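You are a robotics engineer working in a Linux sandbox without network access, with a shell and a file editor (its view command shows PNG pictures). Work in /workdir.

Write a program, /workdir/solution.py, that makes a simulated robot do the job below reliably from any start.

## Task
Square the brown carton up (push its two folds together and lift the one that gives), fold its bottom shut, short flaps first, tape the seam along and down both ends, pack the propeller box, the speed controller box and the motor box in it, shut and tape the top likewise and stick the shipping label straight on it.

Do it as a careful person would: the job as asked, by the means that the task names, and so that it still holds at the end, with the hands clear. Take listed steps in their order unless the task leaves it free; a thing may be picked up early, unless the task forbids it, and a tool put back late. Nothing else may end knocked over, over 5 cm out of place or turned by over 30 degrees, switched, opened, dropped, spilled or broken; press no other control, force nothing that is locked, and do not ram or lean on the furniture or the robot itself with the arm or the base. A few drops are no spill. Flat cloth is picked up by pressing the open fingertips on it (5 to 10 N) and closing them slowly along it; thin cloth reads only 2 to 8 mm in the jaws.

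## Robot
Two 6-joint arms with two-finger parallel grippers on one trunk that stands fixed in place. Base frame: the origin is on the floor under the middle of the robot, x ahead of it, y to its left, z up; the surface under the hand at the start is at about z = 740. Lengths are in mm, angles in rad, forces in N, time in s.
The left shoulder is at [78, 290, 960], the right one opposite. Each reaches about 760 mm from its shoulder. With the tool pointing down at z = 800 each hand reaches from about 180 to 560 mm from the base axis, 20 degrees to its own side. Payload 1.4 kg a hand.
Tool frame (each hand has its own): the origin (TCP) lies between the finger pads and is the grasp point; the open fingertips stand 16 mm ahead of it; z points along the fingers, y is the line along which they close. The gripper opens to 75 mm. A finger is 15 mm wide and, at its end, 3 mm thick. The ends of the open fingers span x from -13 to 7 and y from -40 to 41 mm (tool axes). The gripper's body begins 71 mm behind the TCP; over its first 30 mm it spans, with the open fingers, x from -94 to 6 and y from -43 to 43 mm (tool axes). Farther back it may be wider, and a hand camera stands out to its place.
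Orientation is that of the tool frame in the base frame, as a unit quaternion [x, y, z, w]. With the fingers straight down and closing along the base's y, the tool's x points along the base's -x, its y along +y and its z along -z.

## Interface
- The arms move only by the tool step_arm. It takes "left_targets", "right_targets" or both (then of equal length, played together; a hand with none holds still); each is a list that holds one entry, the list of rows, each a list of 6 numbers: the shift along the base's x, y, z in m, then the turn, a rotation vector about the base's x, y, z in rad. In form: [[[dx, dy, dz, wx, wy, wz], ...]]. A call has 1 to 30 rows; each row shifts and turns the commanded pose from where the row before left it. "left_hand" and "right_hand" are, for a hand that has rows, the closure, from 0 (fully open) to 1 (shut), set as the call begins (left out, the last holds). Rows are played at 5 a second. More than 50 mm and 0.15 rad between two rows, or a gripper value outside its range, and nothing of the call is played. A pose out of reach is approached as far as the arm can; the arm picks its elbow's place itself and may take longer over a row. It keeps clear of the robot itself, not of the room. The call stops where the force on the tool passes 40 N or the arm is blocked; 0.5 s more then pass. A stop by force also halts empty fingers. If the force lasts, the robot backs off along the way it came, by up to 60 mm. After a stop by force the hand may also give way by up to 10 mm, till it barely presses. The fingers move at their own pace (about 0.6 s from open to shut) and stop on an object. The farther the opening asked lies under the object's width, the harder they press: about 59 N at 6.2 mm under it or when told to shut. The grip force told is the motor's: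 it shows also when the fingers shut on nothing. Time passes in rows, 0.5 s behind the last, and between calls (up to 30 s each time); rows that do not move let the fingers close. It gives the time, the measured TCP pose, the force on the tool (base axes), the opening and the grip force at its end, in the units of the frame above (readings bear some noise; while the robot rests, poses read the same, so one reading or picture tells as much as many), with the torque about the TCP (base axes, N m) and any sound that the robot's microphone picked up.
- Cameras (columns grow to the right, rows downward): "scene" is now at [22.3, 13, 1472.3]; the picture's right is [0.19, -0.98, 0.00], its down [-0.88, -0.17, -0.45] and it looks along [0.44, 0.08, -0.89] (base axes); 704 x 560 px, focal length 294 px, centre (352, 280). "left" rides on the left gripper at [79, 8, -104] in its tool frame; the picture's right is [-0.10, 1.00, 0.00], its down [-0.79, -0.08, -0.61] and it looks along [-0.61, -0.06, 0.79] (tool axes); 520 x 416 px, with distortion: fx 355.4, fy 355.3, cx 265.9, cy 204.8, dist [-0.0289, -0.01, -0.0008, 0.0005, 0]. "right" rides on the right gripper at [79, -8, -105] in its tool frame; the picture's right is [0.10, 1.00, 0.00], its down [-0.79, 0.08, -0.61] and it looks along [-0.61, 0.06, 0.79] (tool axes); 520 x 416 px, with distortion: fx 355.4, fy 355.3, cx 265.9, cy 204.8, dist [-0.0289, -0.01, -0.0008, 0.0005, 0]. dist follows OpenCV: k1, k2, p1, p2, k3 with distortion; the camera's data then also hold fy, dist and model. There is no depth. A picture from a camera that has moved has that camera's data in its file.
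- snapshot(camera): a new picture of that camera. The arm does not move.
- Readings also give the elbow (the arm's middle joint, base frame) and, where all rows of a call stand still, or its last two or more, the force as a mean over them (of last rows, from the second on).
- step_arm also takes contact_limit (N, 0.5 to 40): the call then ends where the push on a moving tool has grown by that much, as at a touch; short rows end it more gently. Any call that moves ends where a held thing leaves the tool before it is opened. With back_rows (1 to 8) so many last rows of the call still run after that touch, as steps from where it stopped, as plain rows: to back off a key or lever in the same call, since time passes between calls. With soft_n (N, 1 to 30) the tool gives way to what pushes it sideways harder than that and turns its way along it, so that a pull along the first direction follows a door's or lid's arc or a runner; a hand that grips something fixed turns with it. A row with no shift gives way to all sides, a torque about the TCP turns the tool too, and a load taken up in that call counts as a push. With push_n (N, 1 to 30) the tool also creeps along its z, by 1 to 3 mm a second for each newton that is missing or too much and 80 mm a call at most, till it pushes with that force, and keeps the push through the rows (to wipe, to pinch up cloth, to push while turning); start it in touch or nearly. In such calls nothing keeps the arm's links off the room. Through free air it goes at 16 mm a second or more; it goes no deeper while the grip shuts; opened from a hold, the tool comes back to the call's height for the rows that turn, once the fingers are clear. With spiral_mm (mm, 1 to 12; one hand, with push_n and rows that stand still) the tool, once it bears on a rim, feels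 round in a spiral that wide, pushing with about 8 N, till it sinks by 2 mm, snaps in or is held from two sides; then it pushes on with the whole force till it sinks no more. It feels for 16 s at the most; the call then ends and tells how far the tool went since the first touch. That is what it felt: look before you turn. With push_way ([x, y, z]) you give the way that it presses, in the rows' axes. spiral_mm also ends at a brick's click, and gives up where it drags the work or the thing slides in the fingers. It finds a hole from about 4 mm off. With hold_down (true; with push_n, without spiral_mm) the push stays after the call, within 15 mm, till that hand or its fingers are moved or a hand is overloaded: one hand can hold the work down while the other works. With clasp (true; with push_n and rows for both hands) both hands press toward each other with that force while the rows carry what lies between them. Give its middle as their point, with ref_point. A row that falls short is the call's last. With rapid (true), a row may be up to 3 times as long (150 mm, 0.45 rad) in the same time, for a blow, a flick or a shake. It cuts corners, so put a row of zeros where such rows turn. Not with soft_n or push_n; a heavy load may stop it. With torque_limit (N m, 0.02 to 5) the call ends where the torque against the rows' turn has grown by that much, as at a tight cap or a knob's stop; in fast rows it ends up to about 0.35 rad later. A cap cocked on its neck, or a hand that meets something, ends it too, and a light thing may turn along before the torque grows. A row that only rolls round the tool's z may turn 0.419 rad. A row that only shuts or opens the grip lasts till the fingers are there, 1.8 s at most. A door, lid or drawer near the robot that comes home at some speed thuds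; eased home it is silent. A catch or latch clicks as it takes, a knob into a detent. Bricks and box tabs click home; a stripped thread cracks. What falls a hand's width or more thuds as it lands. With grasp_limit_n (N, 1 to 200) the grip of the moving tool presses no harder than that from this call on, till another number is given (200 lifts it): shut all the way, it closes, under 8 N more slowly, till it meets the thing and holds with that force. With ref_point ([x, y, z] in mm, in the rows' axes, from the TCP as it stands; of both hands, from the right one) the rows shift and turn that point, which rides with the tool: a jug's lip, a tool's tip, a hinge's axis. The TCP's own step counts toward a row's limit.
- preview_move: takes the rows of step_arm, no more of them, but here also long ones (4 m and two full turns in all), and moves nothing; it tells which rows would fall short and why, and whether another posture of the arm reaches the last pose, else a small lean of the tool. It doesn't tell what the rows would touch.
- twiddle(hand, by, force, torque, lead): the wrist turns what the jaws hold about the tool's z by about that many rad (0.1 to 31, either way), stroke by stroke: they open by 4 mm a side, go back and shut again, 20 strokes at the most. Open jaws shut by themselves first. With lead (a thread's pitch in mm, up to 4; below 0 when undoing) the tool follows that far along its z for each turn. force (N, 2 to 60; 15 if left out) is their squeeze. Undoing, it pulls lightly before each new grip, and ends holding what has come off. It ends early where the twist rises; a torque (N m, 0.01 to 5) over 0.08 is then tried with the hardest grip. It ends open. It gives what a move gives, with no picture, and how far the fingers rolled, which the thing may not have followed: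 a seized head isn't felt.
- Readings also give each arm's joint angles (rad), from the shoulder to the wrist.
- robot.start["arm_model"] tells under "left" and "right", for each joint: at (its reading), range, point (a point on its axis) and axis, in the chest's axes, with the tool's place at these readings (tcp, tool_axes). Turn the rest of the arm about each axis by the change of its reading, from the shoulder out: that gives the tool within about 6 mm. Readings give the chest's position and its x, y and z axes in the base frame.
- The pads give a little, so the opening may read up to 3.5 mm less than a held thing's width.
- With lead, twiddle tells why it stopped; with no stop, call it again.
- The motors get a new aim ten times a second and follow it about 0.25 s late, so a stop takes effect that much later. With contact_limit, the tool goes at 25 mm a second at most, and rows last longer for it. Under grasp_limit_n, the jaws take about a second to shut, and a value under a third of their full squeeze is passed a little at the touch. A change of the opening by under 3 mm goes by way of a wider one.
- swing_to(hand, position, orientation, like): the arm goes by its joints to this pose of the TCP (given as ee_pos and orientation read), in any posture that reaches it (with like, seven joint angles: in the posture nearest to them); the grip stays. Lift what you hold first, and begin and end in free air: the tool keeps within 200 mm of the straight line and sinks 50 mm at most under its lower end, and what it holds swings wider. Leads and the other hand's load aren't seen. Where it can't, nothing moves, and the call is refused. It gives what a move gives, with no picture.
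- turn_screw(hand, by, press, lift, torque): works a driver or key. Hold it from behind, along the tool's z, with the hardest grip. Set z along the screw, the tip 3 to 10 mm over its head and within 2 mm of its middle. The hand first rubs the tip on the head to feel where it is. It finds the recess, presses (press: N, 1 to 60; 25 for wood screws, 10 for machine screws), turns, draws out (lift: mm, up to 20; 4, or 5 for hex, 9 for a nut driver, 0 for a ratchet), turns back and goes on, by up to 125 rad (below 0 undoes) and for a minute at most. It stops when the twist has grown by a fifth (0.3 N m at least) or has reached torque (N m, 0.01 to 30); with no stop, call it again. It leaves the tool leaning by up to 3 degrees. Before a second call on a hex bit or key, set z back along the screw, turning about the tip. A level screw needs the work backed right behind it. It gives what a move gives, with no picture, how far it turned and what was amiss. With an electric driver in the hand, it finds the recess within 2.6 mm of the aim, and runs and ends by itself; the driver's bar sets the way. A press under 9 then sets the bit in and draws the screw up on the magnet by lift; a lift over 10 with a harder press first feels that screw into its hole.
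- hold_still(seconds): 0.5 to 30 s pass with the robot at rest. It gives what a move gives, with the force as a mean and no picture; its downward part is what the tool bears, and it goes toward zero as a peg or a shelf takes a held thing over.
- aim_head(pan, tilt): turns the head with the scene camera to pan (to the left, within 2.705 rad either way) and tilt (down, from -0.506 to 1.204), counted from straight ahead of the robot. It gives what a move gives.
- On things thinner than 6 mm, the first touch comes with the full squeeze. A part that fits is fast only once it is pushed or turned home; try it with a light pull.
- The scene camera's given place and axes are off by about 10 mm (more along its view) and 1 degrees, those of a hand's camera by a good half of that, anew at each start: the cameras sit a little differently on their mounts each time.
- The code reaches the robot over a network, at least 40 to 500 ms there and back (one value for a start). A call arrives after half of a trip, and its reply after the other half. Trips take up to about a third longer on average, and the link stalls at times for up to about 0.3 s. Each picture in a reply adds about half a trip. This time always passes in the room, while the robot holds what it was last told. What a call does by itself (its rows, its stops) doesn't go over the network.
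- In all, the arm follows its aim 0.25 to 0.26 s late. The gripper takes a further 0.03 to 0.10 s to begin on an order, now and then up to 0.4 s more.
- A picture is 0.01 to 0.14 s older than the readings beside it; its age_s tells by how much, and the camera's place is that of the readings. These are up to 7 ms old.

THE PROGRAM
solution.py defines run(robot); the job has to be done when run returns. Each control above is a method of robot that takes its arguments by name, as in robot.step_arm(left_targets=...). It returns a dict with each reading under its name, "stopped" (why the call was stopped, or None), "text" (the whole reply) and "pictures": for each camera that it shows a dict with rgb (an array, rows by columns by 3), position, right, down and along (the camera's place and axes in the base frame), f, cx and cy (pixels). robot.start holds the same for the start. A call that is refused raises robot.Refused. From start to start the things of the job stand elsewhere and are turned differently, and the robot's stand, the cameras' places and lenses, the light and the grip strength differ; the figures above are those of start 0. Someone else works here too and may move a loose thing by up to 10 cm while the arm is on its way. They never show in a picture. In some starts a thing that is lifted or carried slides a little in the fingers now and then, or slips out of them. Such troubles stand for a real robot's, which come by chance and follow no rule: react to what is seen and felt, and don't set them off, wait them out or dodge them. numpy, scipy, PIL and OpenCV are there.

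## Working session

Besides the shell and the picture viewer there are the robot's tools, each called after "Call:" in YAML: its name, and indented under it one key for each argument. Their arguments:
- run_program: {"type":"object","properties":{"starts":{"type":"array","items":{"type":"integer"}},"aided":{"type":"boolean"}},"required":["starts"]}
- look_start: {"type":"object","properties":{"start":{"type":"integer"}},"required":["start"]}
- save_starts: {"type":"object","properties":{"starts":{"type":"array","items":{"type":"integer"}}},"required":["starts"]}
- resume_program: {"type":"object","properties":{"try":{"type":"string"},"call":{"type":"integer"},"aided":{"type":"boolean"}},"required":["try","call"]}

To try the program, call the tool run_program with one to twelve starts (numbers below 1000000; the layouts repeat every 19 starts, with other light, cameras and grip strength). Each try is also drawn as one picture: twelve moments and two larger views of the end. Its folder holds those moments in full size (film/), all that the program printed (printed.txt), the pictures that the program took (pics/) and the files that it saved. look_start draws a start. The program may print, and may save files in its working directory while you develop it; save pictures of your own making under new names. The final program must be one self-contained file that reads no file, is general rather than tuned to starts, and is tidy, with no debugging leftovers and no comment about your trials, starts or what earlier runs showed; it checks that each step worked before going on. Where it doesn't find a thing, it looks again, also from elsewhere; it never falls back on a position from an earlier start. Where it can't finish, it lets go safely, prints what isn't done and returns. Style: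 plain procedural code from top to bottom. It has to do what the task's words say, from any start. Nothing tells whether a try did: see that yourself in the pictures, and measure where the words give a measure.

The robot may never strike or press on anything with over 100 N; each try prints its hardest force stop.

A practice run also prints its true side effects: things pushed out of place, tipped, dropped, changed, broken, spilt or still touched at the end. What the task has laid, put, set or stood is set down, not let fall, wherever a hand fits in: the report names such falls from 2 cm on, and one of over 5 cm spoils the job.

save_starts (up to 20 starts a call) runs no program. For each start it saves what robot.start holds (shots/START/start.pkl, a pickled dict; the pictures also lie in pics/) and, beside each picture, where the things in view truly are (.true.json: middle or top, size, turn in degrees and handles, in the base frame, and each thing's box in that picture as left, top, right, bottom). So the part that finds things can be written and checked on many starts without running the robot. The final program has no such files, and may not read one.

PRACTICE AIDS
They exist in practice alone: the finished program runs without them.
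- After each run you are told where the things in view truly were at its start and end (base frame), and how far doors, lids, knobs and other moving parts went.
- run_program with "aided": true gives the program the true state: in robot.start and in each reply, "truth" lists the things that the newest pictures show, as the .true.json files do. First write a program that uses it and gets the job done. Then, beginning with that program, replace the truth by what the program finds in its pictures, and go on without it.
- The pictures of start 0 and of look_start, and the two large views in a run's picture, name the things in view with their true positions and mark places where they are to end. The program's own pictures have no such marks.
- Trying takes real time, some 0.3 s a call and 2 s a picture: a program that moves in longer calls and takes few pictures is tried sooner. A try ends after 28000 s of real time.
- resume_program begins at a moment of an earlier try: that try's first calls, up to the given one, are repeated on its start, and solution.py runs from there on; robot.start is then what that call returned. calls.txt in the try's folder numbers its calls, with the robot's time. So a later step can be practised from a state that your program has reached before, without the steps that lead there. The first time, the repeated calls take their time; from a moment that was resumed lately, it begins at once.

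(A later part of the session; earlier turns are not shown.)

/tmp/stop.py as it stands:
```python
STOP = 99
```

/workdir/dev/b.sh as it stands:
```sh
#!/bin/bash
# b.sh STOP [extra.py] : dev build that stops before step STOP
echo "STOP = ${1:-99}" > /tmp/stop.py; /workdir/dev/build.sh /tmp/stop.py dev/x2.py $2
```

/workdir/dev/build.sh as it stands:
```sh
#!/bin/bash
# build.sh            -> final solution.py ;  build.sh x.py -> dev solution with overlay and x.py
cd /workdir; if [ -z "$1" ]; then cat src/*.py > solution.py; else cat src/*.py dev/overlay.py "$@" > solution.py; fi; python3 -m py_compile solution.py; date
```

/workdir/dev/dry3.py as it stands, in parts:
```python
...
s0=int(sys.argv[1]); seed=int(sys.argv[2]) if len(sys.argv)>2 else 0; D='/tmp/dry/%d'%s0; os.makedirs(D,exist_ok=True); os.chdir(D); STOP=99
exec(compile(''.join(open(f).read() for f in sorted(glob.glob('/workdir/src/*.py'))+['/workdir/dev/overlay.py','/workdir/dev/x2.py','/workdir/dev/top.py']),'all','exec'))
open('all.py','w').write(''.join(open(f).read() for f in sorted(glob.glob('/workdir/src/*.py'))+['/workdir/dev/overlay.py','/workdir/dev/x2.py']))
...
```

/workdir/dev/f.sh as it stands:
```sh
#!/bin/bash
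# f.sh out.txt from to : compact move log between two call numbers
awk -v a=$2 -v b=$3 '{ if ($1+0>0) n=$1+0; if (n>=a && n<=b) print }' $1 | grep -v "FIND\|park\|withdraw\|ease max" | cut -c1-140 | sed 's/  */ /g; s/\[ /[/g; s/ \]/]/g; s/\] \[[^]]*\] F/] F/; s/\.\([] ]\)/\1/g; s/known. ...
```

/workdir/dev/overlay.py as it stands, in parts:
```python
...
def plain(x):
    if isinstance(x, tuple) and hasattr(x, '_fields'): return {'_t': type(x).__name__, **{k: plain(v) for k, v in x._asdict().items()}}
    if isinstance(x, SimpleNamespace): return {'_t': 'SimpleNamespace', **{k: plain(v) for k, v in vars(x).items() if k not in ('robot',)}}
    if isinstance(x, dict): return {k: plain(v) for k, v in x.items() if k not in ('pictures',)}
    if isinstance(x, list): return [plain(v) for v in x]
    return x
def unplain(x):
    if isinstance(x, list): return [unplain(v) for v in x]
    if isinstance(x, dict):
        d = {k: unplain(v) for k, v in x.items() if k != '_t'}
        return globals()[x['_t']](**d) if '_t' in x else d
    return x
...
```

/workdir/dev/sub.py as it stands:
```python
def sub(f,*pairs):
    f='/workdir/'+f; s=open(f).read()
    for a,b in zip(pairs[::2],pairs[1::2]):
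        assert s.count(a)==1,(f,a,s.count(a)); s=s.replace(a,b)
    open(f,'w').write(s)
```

```bash
cd /workdir; cat > /tmp/ed5.py <<'EOF'
exec(open('dev/sub.py').read())
sub('dev/overlay.py',"    if isinstance(x, list): return [plain(v) for v in x]\n","    if isinstance(x, list): return [plain(v) for v in x]\n    if isinstance(x, tuple): return tuple(plain(v) for v in x)\n",
"    if isinstance(x, list): return [unplain(v) for v in x]\n","    if isinstance(x, list): return [unplain(v) for v in x]\n    if isinstance(x, tuple): return tuple(unplain(v) for v in x)\n")
EOF
python3 /tmp/ed5.py; dev/b.sh 99; cat dev/s3.sh; dev/f.sh runs/049_start0/out.txt 72 86 | cut -c1-130
```

```text
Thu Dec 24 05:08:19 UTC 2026
#!/bin/bash
# very short log: steps, carries, true state, prints
grep "^STEP\|PRINT\|TRUE\|>> carry\|>> p[iu][ct]k\? \|>> shove\|HEARD\|GAVE\|END\|Error\|ALL DONE" $1 | sed 's/known.*err/err/; s/  */ /g; s/\[ /[/g' | cut -c1-${2:-120}
73  pick r [332 -467 771] e [-2.2 1.3 -2.7] F [-0.7 0.1 2.6] w48
74  settle r [332 -467 771] e [0.8 0.5 -0.4] F [-0.5 0 0.6] w48
75  pick r [332 -467 771] e [0.7 -0.4 -0.2] F [-0.1 0.2 0] w22
76  pick r [332 -467 831] e [1 -1 1.3] F [-0.1 0.2 -0.6] w22
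 76 >> put tape gun right [475 -645 20]
77  put r [430 -679 831] e [-1.1 -0.9 -3.4] F [-0.2 0.4 0.9] w22
78  let_go r [430 -679 779] e [0.2 -1.1 -3.3] F [-0.5 0.5 1.1] w22
79  settle r [430 -679 779] e [-0.4 -1.5 0.1] F [0.3 0.1 -0.2] w22
80  let_go r [430 -679 771] e [-2.2 1.2 -4.3] F [-0.1 0.4 -0.1] w22
81  let_go r [430 -679 771] e [-0.8 1.3 -2.9] F [-0.2 0.3 0.5] w22
82  let_go r [430 -679 771] e [0.3 1.6 -2.3] F [-0.4 0.2 0.5] w48
83  put r [395 -692 836] e [0.6 2.1 1.8] F [0.1 -0.5 -0.6] w48
 << relocate True
 << put_aside True
Traceback (most recent call last):
 File "solution.py", line 2339, in run
 File "solution.py", line 2184, in attempt
 step()
 ~~~~^^
 File "solution.py", line 2135, in clear_table
 survey()
 ~~~~~~^^
 File "solution.py", line 2285, in survey
 _survey(); log('%4d SEEN' % dev.n, fmt(world.carton), 'q', np.array(world.quality))
 ~~~~~~~^^
 File "solution.py", line 1085, in survey
 for view in lookouts(np.r_[world.carton.place[:2], TABLE + 60]):
 ~~~~~~~~^^^^^^^^^^^^^^^^^^^^^^^^^^^^^^^^^^^^^^^^^^^
 File "solution.py", line 1059, in lookouts
 yield take('scene')
 ~~~~^^^^^^^^^
 File "solution.py", line 2291, in take
 v = _take2(camera)
 File "solution.py", line 2240, in take
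 pickle.dump({'view': d, 'png': cv2.imencode('.png', v.rgb)[1], 'truth': dev.seen, 'world': plain(world)}, open('views/%04d_%s.pkl
 ~~~~~~~~~~~^^^^^^^^^^^^^^^^^^^^^^^^^^^^^^^^^^^^^^^^^^^^^^^^^^^^^^^^^^^^^^^^^^^^^^^^^^^^^^^^^^^^^^^^^^^^^^^^^^^^^^^^^^^^^^^^^^^^^^
_pickle.PicklingError: Can't pickle <class '<run_path>.Goal'>: import of module '<run_path>' failed

END time 212 calls 85 cpu 47
```

Call:
run_program:
  starts: [0,1,6,7,8,16]
  aided: true

```text
start 0: the program ran to its end; ended at 1022 s after 381 calls; force stops 0; side effects: none; picture: runs/050_start0/film.png
truly, at the start (base frame, mm): brown carton middle [365.0, -80.0, 742.0], turned -90.0 degrees; propeller box middle [365.0, 155.0, 754.0], turned -93.0 degrees; brown carton inside top [323.0, -80.0, 813.0], turned -90.0 degrees; speed controller box middle [222.0, 278.0, 753.0], turned 2.0 degrees; motor box middle [237.0, 108.0, 761.0], turned -65.0 degrees; shipping label middle [468.0, 150.0, 815.0], turned -90.0 degrees; brown carton left bottom flap middle [285.0, -45.0, 748.0], turned to 0.0 degrees (shut 90.0, open 0.0); brown carton left wall middle [365.0, -45.0, 748.0], turned to 2.0 degrees (shut 90.0, open 0.0); brown carton front bottom flap middle [281.0, -80.0, 742.0], turned to 0.0 degrees (shut 90.0, open 0.0); brown carton left top flap middle [445.0, -45.0, 748.0], turned to 0.0 degrees (shut 90.0, open 0.0); brown carton front top flap middle [449.0, -80.0, 742.0], turned to 0.0 degrees (shut 90.0, open 0.0); brown carton back bottom flap middle [281.0, -220.0, 751.0], turned to 0.0 degrees (shut 90.0, open 0.0); brown carton back wall middle [365.0, -220.0, 751.0], turned to 178.0 degrees (shut 90.0, open 0.0); brown carton back top flap middle [449.0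, -220.0, 751.0], turned to 0.0 degrees (shut 90.0, open 0.0); label feeder middle [501.0, 150.0, 777.0], turned -90.0 degrees; carton leaflet middle [699.0, -150.0, 873.0], turned -90.0 degrees
truly, at the end (base frame, mm): brown carton middle [372.0, -229.0, 742.0], turned -20.0 degrees; propeller box middle [365.0, 155.0, 754.0], turned -93.0 degrees; brown carton inside top [357.0, -268.0, 813.0], turned -20.0 degrees; speed controller box middle [222.0, 278.0, 753.0], turned 2.0 degrees; motor box middle [237.0, 108.0, 761.0], turned -65.0 degrees; shipping label middle [468.0, 150.0, 815.0], turned -90.0 degrees; brown carton back bottom flap middle [345.0, -304.0, 869.0], turned to 26.7 degrees (shut 90.0, open 0.0); brown carton back wall middle [372.0, -229.0, 885.0], turned to 90.1 degrees (shut 90.0, open 0.0); brown carton left bottom flap middle [288.0, -250.0, 814.0], turned to 84.2 degrees (shut 90.0, open 0.0); brown carton front bottom flap middle [345.0, -303.0, 760.0], turned to 30.1 degrees (shut 90.0, open 0.0); brown carton left wall middle [271.0, -192.0, 814.0], turned to 89.9 degrees (shut 90.0, open 0.0); brown carton back top flap middle [400.0, -150.0, 886.0], turned to -1.2 degrees (shut 90.0, open 0.0); label feeder middle [501.0, 150.0, 777.0], turned -90.0 degrees; brown carton left top flap middle [296.0, -116.0, 814.0], turned to -5.0 degrees (shut 90.0, open 0.0); red tape gun middle [487.0, -646.0, 769.0], turned 19.0 degrees; brown carton front top flap middle [400.0, -150.0, 743.0], turned to 2.1 degrees (shut 90.0, open 0.0)
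truly, parts that move: brown carton left bottom flap turns from 90 (shut) to 0 (open) degrees: 0 at the start, 0 to 142 on the way, 84.2 at the end; brown carton left wall turns from 90 (shut) to 0 (open) degrees: 2 at the start, 2 to 135 on the way, 89.9 at the end; brown carton front bottom flap turns from 90 (shut) to 0 (open) degrees: 0 at the start, -1.5 to 73.1 on the way, 30.1 at the end; brown carton left top flap turns from 90 (shut) to 0 (open) degrees: 0 at the start, -18.9 to 0 on the way, -5 at the end; brown carton front top flap turns from 90 (shut) to 0 (open) degrees: 0 at the start, -54.5 to 5 on the way, 2.1 at the end; brown carton back bottom flap turns from 90 (shut) to 0 (open) degrees: 0 at the start, -1.5 to 48.9 on the way, 26.7 at the end; brown carton back wall turns from 90 (shut) to 0 (open) degrees: 178 at the start, 45 to 178 on the way, 90.1 at the end; brown carton back top flap turns from 90 (shut) to 0 (open) degrees: 0 at the start, -1.2 to 3.7 on the way, -1.2 at the end

start 1: the program ran to its end; ended at 1436 s after 614 calls; force stops 0; side effects: none; picture: runs/050_start1/film.png
truly, at the start (base frame, mm): brown carton middle [496.0, -140.0, 742.0], turned -93.0 degrees; propeller box middle [469.0, 75.0, 754.0], turned -103.0 degrees; brown carton inside top [454.0, -138.0, 813.0], turned -93.0 degrees; speed controller box middle [396.0, 284.0, 753.0], turned 81.0 degrees; motor box middle [327.0, 28.0, 761.0], turned -6.0 degrees; shipping label middle [550.0, 207.0, 815.0], turned -93.0 degrees; brown carton back bottom flap middle [404.0, -275.0, 751.0], turned to 0.0 degrees (shut 90.0, open 0.0); brown carton front bottom flap middle [412.0, -136.0, 742.0], turned to 0.0 degrees (shut 90.0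, open 0.0); brown carton left bottom flap middle [418.0, -101.0, 748.0], turned to 0.0 degrees (shut 90.0, open 0.0); brown carton back wall middle [488.0, -280.0, 751.0], turned to 178.0 degrees (shut 90.0, open 0.0); brown carton left wall middle [498.0, -105.0, 748.0], turned to 2.0 degrees (shut 90.0, open 0.0); brown carton back top flap middle [572.0, -285.0, 751.0], turned to 0.0 degrees (shut 90.0, open 0.0); brown carton front top flap middle [580.0, -145.0, 742.0], turned to 0.0 degrees (shut 90.0, open 0.0); brown carton left top flap middle [578.0, -110.0, 748.0], turned to 0.0 degrees (shut 90.0, open 0.0); label feeder middle [583.0, 205.0, 777.0], turned -93.0 degrees; red tape gun middle [538.0, -473.0, 769.0], turned -13.0 degrees
truly, at the end (base frame, mm): motor box middle [439.0, -161.0, 766.0], turned 129.0 degrees; shipping label middle [474.0, -112.0, 840.0], turned -141.0 degrees; brown carton back wall middle [389.0, -184.0, 790.0], turned to 90.3 degrees (shut 90.0, open 0.0); brown carton back top flap middle [417.0, -161.0, 838.0], turned to 89.9 degrees (shut 90.0, open 0.0); label feeder middle [583.0, 205.0, 777.0], turned -93.0 degrees; red tape gun middle [536.0, -470.0, 769.0], turned -13.0 degrees; brown carton right wall middle [513.0, -221.0, 790.0], turned to 89.7 degrees (shut 90.0, open 0.0); brown carton front top flap middle [473.0, -115.0, 838.0], turned to 90.3 degrees (shut 90.0, open 0.0); brown carton left top flap middle [400.0, -83.0, 834.0], turned to 90.0 degrees (shut 90.0, open 0.0); brown carton left wall middle [377.0, -56.0, 790.0], turned to 89.7 degrees (shut 90.0, open 0.0)
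truly, parts that move: brown carton back bottom flap turns from 90 (shut) to 0 (open) degrees: 0 at the start, -1.5 to 90.3 on the way, 89.9 at the end; brown carton front bottom flap turns from 90 (shut) to 0 (open) degrees: 0 at the start, -1.5 to 90.4 on the way, 90.1 at the end; brown carton left bottom flap turns from 90 (shut) to 0 (open) degrees: 0 at the start, 0 to 145 on the way, 89.7 at the end; brown carton back wall turns from 90 (shut) to 0 (open) degrees: 178 at the start, 45 to 178 on the way, 90.3 at the end; brown carton left wall turns from 90 (shut) to 0 (open) degrees: 2 at the start, 2 to 135 on the way, 89.7 at the end; brown carton back top flap turns from 90 (shut) to 0 (open) degrees: 0 at the start, -0.8 to 90.3 on the way, 89.9 at the end; brown carton front top flap turns from 90 (shut) to 0 (open) degrees: 0 at the start, -3.9 to 90.3 on the way, 90.3 at the end; brown carton left top flap turns from 90 (shut) to 0 (open) degrees: 0 at the start, 0 to 145 on the way, 90 at the end

start 6: the program ran to its end; ended at 583 s after 256 calls; force stops 0; side effects: spares carton left bottom is still touched; spares carton back bottom is still touched; spares carton right bottom is still touched; picture: runs/050_start6/film.png
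truly, at the start (base frame, mm): brown carton middle [322.0, -126.0, 742.0], turned -50.0 degrees; propeller box middle [245.0, 144.0, 754.0], turned -178.0 degrees; brown carton inside top [290.0, -153.0, 813.0], turned -50.0 degrees; speed controller box middle [414.0, 236.0, 753.0], turned -4.0 degrees; motor box middle [306.0, 309.0, 761.0], turned -148.0 degrees; shipping label middle [383.0, 74.0, 815.0], turned -68.0 degrees; brown carton back wall middle [412.0, -233.0, 751.0], turned to 178.0 degrees (shut 90.0, open 0.0); brown carton left wall middle [299.0, -99.0, 748.0], turned to 2.0 degrees (shut 90.0, open 0.0); brown carton back bottom flap middle [347.0, -287.0, 751.0], turned to 0.0 degrees (shut 90.0, open 0.0); brown carton front bottom flap middle [258.0, -180.0, 742.0], turned to 0.0 degrees (shut 90.0, open 0.0); brown carton left bottom flap middle [238.0, -150.0, 748.0], turned to 0.0 degrees (shut 90.0, open 0.0); brown carton back top flap middle [476.0, -180.0, 751.0], turned to 0.0 degrees (shut 90.0, open 0.0); brown carton front top flap middle [386.0, -72.0, 742.0], turned to 0.0 degrees (shut 90.0, open 0.0); brown carton left top flap middle [361.0, -48.0, 748.0], turned to 0.0 degrees (shut 90.0, open 0.0); label feeder middle [413.0, 86.0, 777.0], turned -68.0 degrees; carton leaflet middle [673.0, -95.0, 873.0], turned -94.0 degrees
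truly, at the end (base frame, mm): brown carton middle [403.0, -218.0, 742.0], turned -102.0 degrees; propeller box middle [245.0, 144.0, 754.0], turned -178.0 degrees; brown carton inside top [361.0, -210.0, 813.0], turned -102.0 degrees; speed controller box middle [414.0, 236.0, 753.0], turned -4.0 degrees; motor box middle [306.0, 309.0, 761.0], turned -148.0 degrees; shipping label middle [383.0, 74.0, 815.0], turned -68.0 degrees; brown carton left wall middle [424.0, -113.0, 814.0], turned to 90.0 degrees (shut 90.0, open 0.0); brown carton right wall middle [381.0, -323.0, 814.0], turned to 90.0 degrees (shut 90.0, open 0.0); brown carton left bottom flap middle [346.0, -99.0, 814.0], turned to 3.3 degrees (shut 90.0, open 0.0); brown carton right bottom flap middle [303.0, -305.0, 813.0], turned to 3.1 degrees (shut 90.0, open 0.0); brown carton right top flap middle [459.0, -339.0, 813.0], turned to -0.0 degrees (shut 90.0, open 0.0); brown carton left top flap middle [502.0, -130.0, 814.0], turned to 1.2 degrees (shut 90.0, open 0.0); brown carton back wall middle [403.0, -218.0, 885.0], turned to 90.1 degrees (shut 90.0, open 0.0); brown carton back bottom flap middle [321.0, -201.0, 884.0], turned to 2.7 degrees (shut 90.0, open 0.0); label feeder middle [413.0, 86.0, 777.0], turned -68.0 degrees; brown carton back top flap middle [485.0, -235.0, 885.0], turned to 0.0 degrees (shut 90.0, open 0.0)
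truly, parts that move: brown carton back wall turns from 90 (shut) to 0 (open) degrees: 178 at the start, 45 to 178 on the way, 90.1 at the end; brown carton left wall turns from 90 (shut) to 0 (open) degrees: 2 at the start, 2 to 135 on the way, 90 at the end; brown carton back bottom flap turns from 90 (shut) to 0 (open) degrees: 0 at the start, 0 to 2.8 on the way, 2.7 at the end; brown carton front bottom flap turns from 90 (shut) to 0 (open) degrees: 0 at the start, 0 to 1.9 on the way, 1.3 at the end; brown carton left bottom flap turns from 90 (shut) to 0 (open) degrees: 0 at the start, 0 to 3.3 on the way, 3.3 at the end; brown carton back top flap turns from 90 (shut) to 0 (open) degrees: 0 at the start, 0 to 0 on the way, 0 at the end; brown carton front top flap turns from 90 (shut) to 0 (open) degrees: 0 at the start, 0 to 0 on the way, 0 at the end; brown carton left top flap turns from 90 (shut) to 0 (open) degrees: 0 at the start, 0 to 2.4 on the way, 1.2 at the end

start 7: the program ran to its end; ended at 1178 s after 413 calls; force stops 0; side effects: none; picture: runs/050_start7/film.png
truly, at the start (base frame, mm): brown carton middle [365.0, -230.0, 742.0], turned -90.0 degrees; propeller box middle [365.0, 5.0, 754.0], turned -93.0 degrees; brown carton inside top [323.0, -230.0, 813.0], turned -90.0 degrees; speed controller box middle [335.0, 151.0, 753.0], turned 175.0 degrees; motor box middle [234.0, -67.0, 761.0], turned 27.0 degrees; shipping label middle [468.0, 0.0, 815.0], turned -90.0 degrees; brown carton left bottom flap middle [285.0, -195.0, 748.0], turned to 0.0 degrees (shut 90.0, open 0.0); brown carton front bottom flap middle [281.0, -230.0, 742.0], turned to 0.0 degrees (shut 90.0, open 0.0); brown carton left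 wall middle [365.0, -195.0, 748.0], turned to 2.0 degrees (shut 90.0, open 0.0); brown carton back bottom flap middle [281.0, -370.0, 751.0], turned to 0.0 degrees (shut 90.0, open 0.0); brown carton back wall middle [365.0, -370.0, 751.0], turned to 178.0 degrees (shut 90.0, open 0.0); brown carton left top flap middle [445.0, -195.0, 748.0], turned to 0.0 degrees (shut 90.0, open 0.0); brown carton front top flap middle [449.0, -230.0, 742.0], turned to 0.0 degrees (shut 90.0, open 0.0); brown carton back top flap middle [449.0, -370.0, 751.0], turned to 0.0 degrees (shut 90.0, open 0.0); label feeder middle [501.0, 0.0, 777.0], turned -90.0 degrees; red tape gun middle [389.0, -591.0, 769.0], turned 10.0 degrees
truly, at the end (base frame, mm): brown carton middle [381.0, -206.0, 742.0], turned -92.0 degrees; propeller box middle [250.0, 98.0, 754.0], turned -80.0 degrees; brown carton inside top [339.0, -204.0, 813.0], turned -92.0 degrees; speed controller box middle [335.0, 151.0, 753.0], turned 175.0 degrees; motor box middle [450.0, 151.0, 761.0], turned 60.0 degrees; shipping label middle [468.0, 0.0, 815.0], turned -90.0 degrees; brown carton back bottom flap middle [291.0, -342.0, 751.0], turned to 0.0 degrees (shut 90.0, open 0.0); brown carton back wall middle [375.0, -345.0, 751.0], turned to 178.0 degrees (shut 90.0, open 0.0); brown carton back top flap middle [459.0, -349.0, 751.0], turned to 0.0 degrees (shut 90.0, open 0.0); brown carton front bottom flap middle [297.0, -202.0, 742.0], turned to 0.0 degrees (shut 90.0, open 0.0); red tape gun middle [482.0, -640.0, 769.0], turned 19.0 degrees; brown carton left bottom flap middle [302.0, -167.0, 748.0], turned to 0.0 degrees (shut 90.0, open 0.0); brown carton left wall middle [382.0, -171.0, 748.0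], turned to 2.0 degrees (shut 90.0, open 0.0); brown carton front top flap middle [464.0, -209.0, 742.0], turned to 0.0 degrees (shut 90.0, open 0.0); brown carton left top flap middle [462.0, -174.0, 748.0], turned to 0.0 degrees (shut 90.0, open 0.0); label feeder middle [501.0, 0.0, 777.0], turned -90.0 degrees
truly, parts that move: brown carton left bottom flap turns from 90 (shut) to 0 (open) degrees: 0 at the start, 0 to 0 on the way, 0 at the end; brown carton front bottom flap turns from 90 (shut) to 0 (open) degrees: 0 at the start, 0 to 0 on the way, 0 at the end; brown carton left wall turns from 90 (shut) to 0 (open) degrees: 2 at the start, 2 to 2 on the way, 2 at the end; brown carton back bottom flap turns from 90 (shut) to 0 (open) degrees: 0 at the start, 0 to 0 on the way, 0 at the end; brown carton back wall turns from 90 (shut) to 0 (open) degrees: 178 at the start, 178 to 178 on the way, 178 at the end; brown carton left top flap turns from 90 (shut) to 0 (open) degrees: 0 at the start, 0 to 0 on the way, 0 at the end; brown carton front top flap turns from 90 (shut) to 0 (open) degrees: 0 at the start, 0 to 0 on the way, 0 at the end; brown carton back top flap turns from 90 (shut) to 0 (open) degrees: 0 at the start, 0 to 0 on the way, 0 at the end

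start 8: the program ran to its end; ended at 1494 s after 611 calls; force stops 1, the hardest at 44 N; side effects: none; picture: runs/050_start8/film.png
truly, at the start (base frame, mm): brown carton middle [356.0, -70.0, 742.0], turned -62.0 degrees; propeller box middle [415.0, 168.0, 754.0], turned -102.0 degrees; brown carton inside top [319.0, -90.0, 813.0], turned -62.0 degrees; speed controller box middle [304.0, 232.0, 753.0], turned -63.0 degrees; motor box middle [303.0, 137.0, 761.0], turned -79.0 degrees; shipping label middle [542.0, 168.0, 815.0], turned -112.0 degrees; brown carton left bottom flap middle [269.0, -77.0, 748.0], turned to 0.0 degrees (shut 90.0, open 0.0); brown carton front bottom flap middle [282.0, -110.0, 742.0], turned to 0.0 degrees (shut 90.0, open 0.0); brown carton left wall middle [339.0, -39.0, 748.0], turned to 2.0 degrees (shut 90.0, open 0.0); brown carton left top flap middle [409.0, -2.0, 748.0], turned to 0.0 degrees (shut 90.0, open 0.0); label feeder middle [572.0, 156.0, 777.0], turned -112.0 degrees; brown carton back bottom flap middle [348.0, -233.0, 751.0], turned to 0.0 degrees (shut 90.0, open 0.0); brown carton front top flap middle [430.0, -31.0, 742.0], turned to 0.0 degrees (shut 90.0, open 0.0); brown carton back wall middle [422.0, -194.0, 751.0], turned to 178.0 degrees (shut 90.0, open 0.0); brown carton back top flap middle [496.0, -154.0, 751.0], turned to 0.0 degrees (shut 90.0, open 0.0)
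truly, at the end (base frame, mm): brown carton middle [493.0, -88.0, 790.0], turned -51.0 degrees; motor box middle [430.0, -155.0, 766.0], turned 40.0 degrees; shipping label middle [465.0, -110.0, 840.0], turned -141.0 degrees; red tape gun middle [437.0, -454.0, 769.0], turned -7.0 degrees; brown carton back wall middle [382.0, -179.0, 790.0], turned to 90.7 degrees (shut 90.0, open 0.0); brown carton back top flap middle [410.0, -157.0, 838.0], turned to 89.9 degrees (shut 90.0, open 0.0); label feeder middle [572.0, 156.0, 777.0], turned -112.0 degrees; brown carton right wall middle [505.0, -217.0, 790.0], turned to 89.3 degrees (shut 90.0, open 0.0); brown carton back bottom flap middle [410.0, -157.0, 742.0], turned to 90.0 degrees (shut 90.0, open 0.0); brown carton front top flap middle [465.0, -110.0, 838.0], turned to 90.2 degrees (shut 90.0, open 0.0); brown carton left top flap middle [393.0, -78.0, 834.0], turned to 89.9 degrees (shut 90.0, open 0.0); brown carton left wall middle [370.0, -51.0, 790.0], turned to 89.3 degrees (shut 90.0, open 0.0)
truly, parts that move: brown carton left bottom flap turns from 90 (shut) to 0 (open) degrees: 0 at the start, 0 to 144.5 on the way, 89.7 at the end; brown carton front bottom flap turns from 90 (shut) to 0 (open) degrees: 0 at the start, 0 to 90.4 on the way, 90 at the end; brown carton left wall turns from 90 (shut) to 0 (open) degrees: 2 at the start, 2 to 135 on the way, 89.3 at the end; brown carton left top flap turns from 90 (shut) to 0 (open) degrees: 0 at the start, 0 to 144.9 on the way, 89.9 at the end; brown carton back bottom flap turns from 90 (shut) to 0 (open) degrees: 0 at the start, 0 to 90.3 on the way, 90 at the end; brown carton front top flap turns from 90 (shut) to 0 (open) degrees: 0 at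 the start, -1.5 to 90.3 on the way, 90.2 at the end; brown carton back wall turns from 90 (shut) to 0 (open) degrees: 178 at the start, 45 to 178 on the way, 90.7 at the end; brown carton back top flap turns from 90 (shut) to 0 (open) degrees: 0 at the start, -0.6 to 90.3 on the way, 89.9 at the end

start 16: the program ran to its end; ended at 1472 s after 605 calls; force stops 5, the hardest at 45 N; side effects: spares carton front top is still touched; spares carton back top is still touched; picture: runs/050_start16/film.png
truly, at the start (base frame, mm): propeller box middle [390.0, 176.0, 754.0], turned -154.0 degrees; brown carton inside top [445.0, -202.0, 813.0], turned -109.0 degrees; speed controller box middle [346.0, -17.0, 753.0], turned 61.0 degrees; motor box middle [568.0, 182.0, 761.0], turned -75.0 degrees; shipping label middle [471.0, 33.0, 815.0], turned -92.0 degrees; brown carton back bottom flap middle [361.0, -320.0, 751.0], turned to 0.0 degrees (shut 90.0, open 0.0); brown carton front bottom flap middle [406.0, -188.0, 742.0], turned to 0.0 degrees (shut 90.0, open 0.0); brown carton left bottom flap middle [421.0, -156.0, 748.0], turned to 0.0 degrees (shut 90.0, open 0.0); brown carton back wall middle [440.0, -348.0, 751.0], turned to 178.0 degrees (shut 90.0, open 0.0); brown carton left wall middle [497.0, -182.0, 748.0], turned to 2.0 degrees (shut 90.0, open 0.0); brown carton back top flap middle [519.0, -375.0, 751.0], turned to 0.0 degrees (shut 90.0, open 0.0); brown carton front top flap middle [565.0, -242.0, 742.0], turned to 0.0 degrees (shut 90.0, open 0.0); brown carton left top flap middle [572.0, -208.0, 748.0], turned to 0.0 degrees (shut 90.0, open 0.0); label feeder middle [504.0, 32.0, 777.0], turned -92.0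 degrees; carton leaflet middle [742.0, -222.0, 873.0], turned -99.0 degrees
truly, at the end (base frame, mm): brown carton middle [459.0, -218.0, 807.0], turned -96.0 degrees; propeller box middle [436.0, -213.0, 775.0], turned 87.0 degrees; motor box middle [375.0, -202.0, 771.0], turned -95.0 degrees; shipping label middle [471.0, 33.0, 815.0], turned -92.0 degrees; brown carton left top flap middle [389.0, -139.0, 844.0], turned to 86.4 degrees (shut 90.0, open 0.0); brown carton front top flap middle [424.0, -214.0, 875.0], turned to 48.1 degrees (shut 90.0, open 0.0); brown carton left wall middle [398.0, -105.0, 798.0], turned to 90.0 degrees (shut 90.0, open 0.0); brown carton back top flap middle [329.0, -205.0, 869.0], turned to 37.1 degrees (shut 90.0, open 0.0); brown carton back wall middle [317.0, -204.0, 790.0], turned to 90.0 degrees (shut 90.0, open 0.0); brown carton right top flap middle [376.0, -281.0, 845.0], turned to 86.6 degrees (shut 90.0, open 0.0); brown carton back bottom flap middle [358.0, -209.0, 746.0], turned to 89.8 degrees (shut 90.0, open 0.0); label feeder middle [504.0, 32.0, 777.0], turned -92.0 degrees; brown carton right wall middle [377.0, -318.0, 800.0], turned to 90.0 degrees (shut 90.0, open 0.0); carton leaflet middle [742.0, -222.0, 873.0], turned -99.0 degrees; red tape gun middle [511.0, -586.0, 769.0], turned 31.0 degrees
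truly, parts that move: brown carton back bottom flap turns from 90 (shut) to 0 (open) degrees: 0 at the start, -4.6 to 90.3 on the way, 89.8 at the end; brown carton front bottom flap turns from 90 (shut) to 0 (open) degrees: 0 at the start, -3.3 to 90.3 on the way, 89.9 at the end; brown carton left bottom flap turns from 90 (shut) to 0 (open) degrees: 0 at the start, 0 to 143.4 on the way, 89.7 at the end; brown carton back wall turns from 90 (shut) to 0 (open) degrees: 178 at the start, 45 to 178 on the way, 90 at the end; brown carton left wall turns from 90 (shut) to 0 (open) degrees: 2 at the start, 2 to 135 on the way, 90 at the end; brown carton back top flap turns from 90 (shut) to 0 (open) degrees: 0 at the start, 0 to 72.6 on the way, 37.1 at the end; brown carton front top flap turns from 90 (shut) to 0 (open) degrees: 0 at the start, -0.6 to 49.4 on the way, 48.1 at the end; brown carton left top flap turns from 90 (shut) to 0 (open) degrees: 0 at the start, -10.3 to 141.5 on the way, 86.4 at the end
```

```bash
cd /workdir; ls; ls runs/ | tail -20; wc -l src/*.py; cat dev/s3.sh dev/f.sh dev/b.sh
```

```text
__pycache__
dev
pics
runs
shots
solution.py
src
start0
044_start8
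045_start8
046_start11
046_start13
048_start0
048_start1
048_start7
048_start8
049_start0
049_start1
049_start16
049_start6
049_start7
049_start8
050_start0
050_start1
050_start16
050_start6
050_start7
050_start8
  127 src/a_geometry.py
  105 src/b_things.py
  176 src/c_arms.py
  247 src/d_motion.py
  280 src/e_vision.py
  115 src/f_finding.py
   93 src/g_looking.py
   98 src/h_planning.py
  187 src/i_handling.py
  387 src/j_carton.py
  294 src/k_taping.py
   94 src/z_run.py
 2203 total
#!/bin/bash
# very short log: steps, carries, true state, prints
grep "^STEP\|PRINT\|TRUE\|>> carry\|>> p[iu][ct]k\? \|>> shove\|HEARD\|GAVE\|END\|Error\|ALL DONE" $1 | sed 's/known.*err/err/; s/  */ /g; s/\[ /[/g' | cut -c1-${2:-120}
#!/bin/bash
# f.sh out.txt from to : compact move log between two call numbers
awk -v a=$2 -v b=$3 '{ if ($1+0>0) n=$1+0; if (n>=a && n<=b) print }' $1 | grep -v "FIND\|park\|withdraw\|ease max" | cut -c1-140 | sed 's/  */ /g; s/\[ /[/g; s/ \]/]/g; s/\] \[[^]]*\] F/] F/; s/\.\([] ]\)/\1/g; s/known.*err/err/' | awk '{ if ($2+0>0 && $1+0>0) $2=""; print }'
#!/bin/bash
# b.sh STOP [extra.py] : dev build that stops before step STOP
echo "STOP = ${1:-99}" > /tmp/stop.py; /workdir/dev/build.sh /tmp/stop.py dev/x2.py $2
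```

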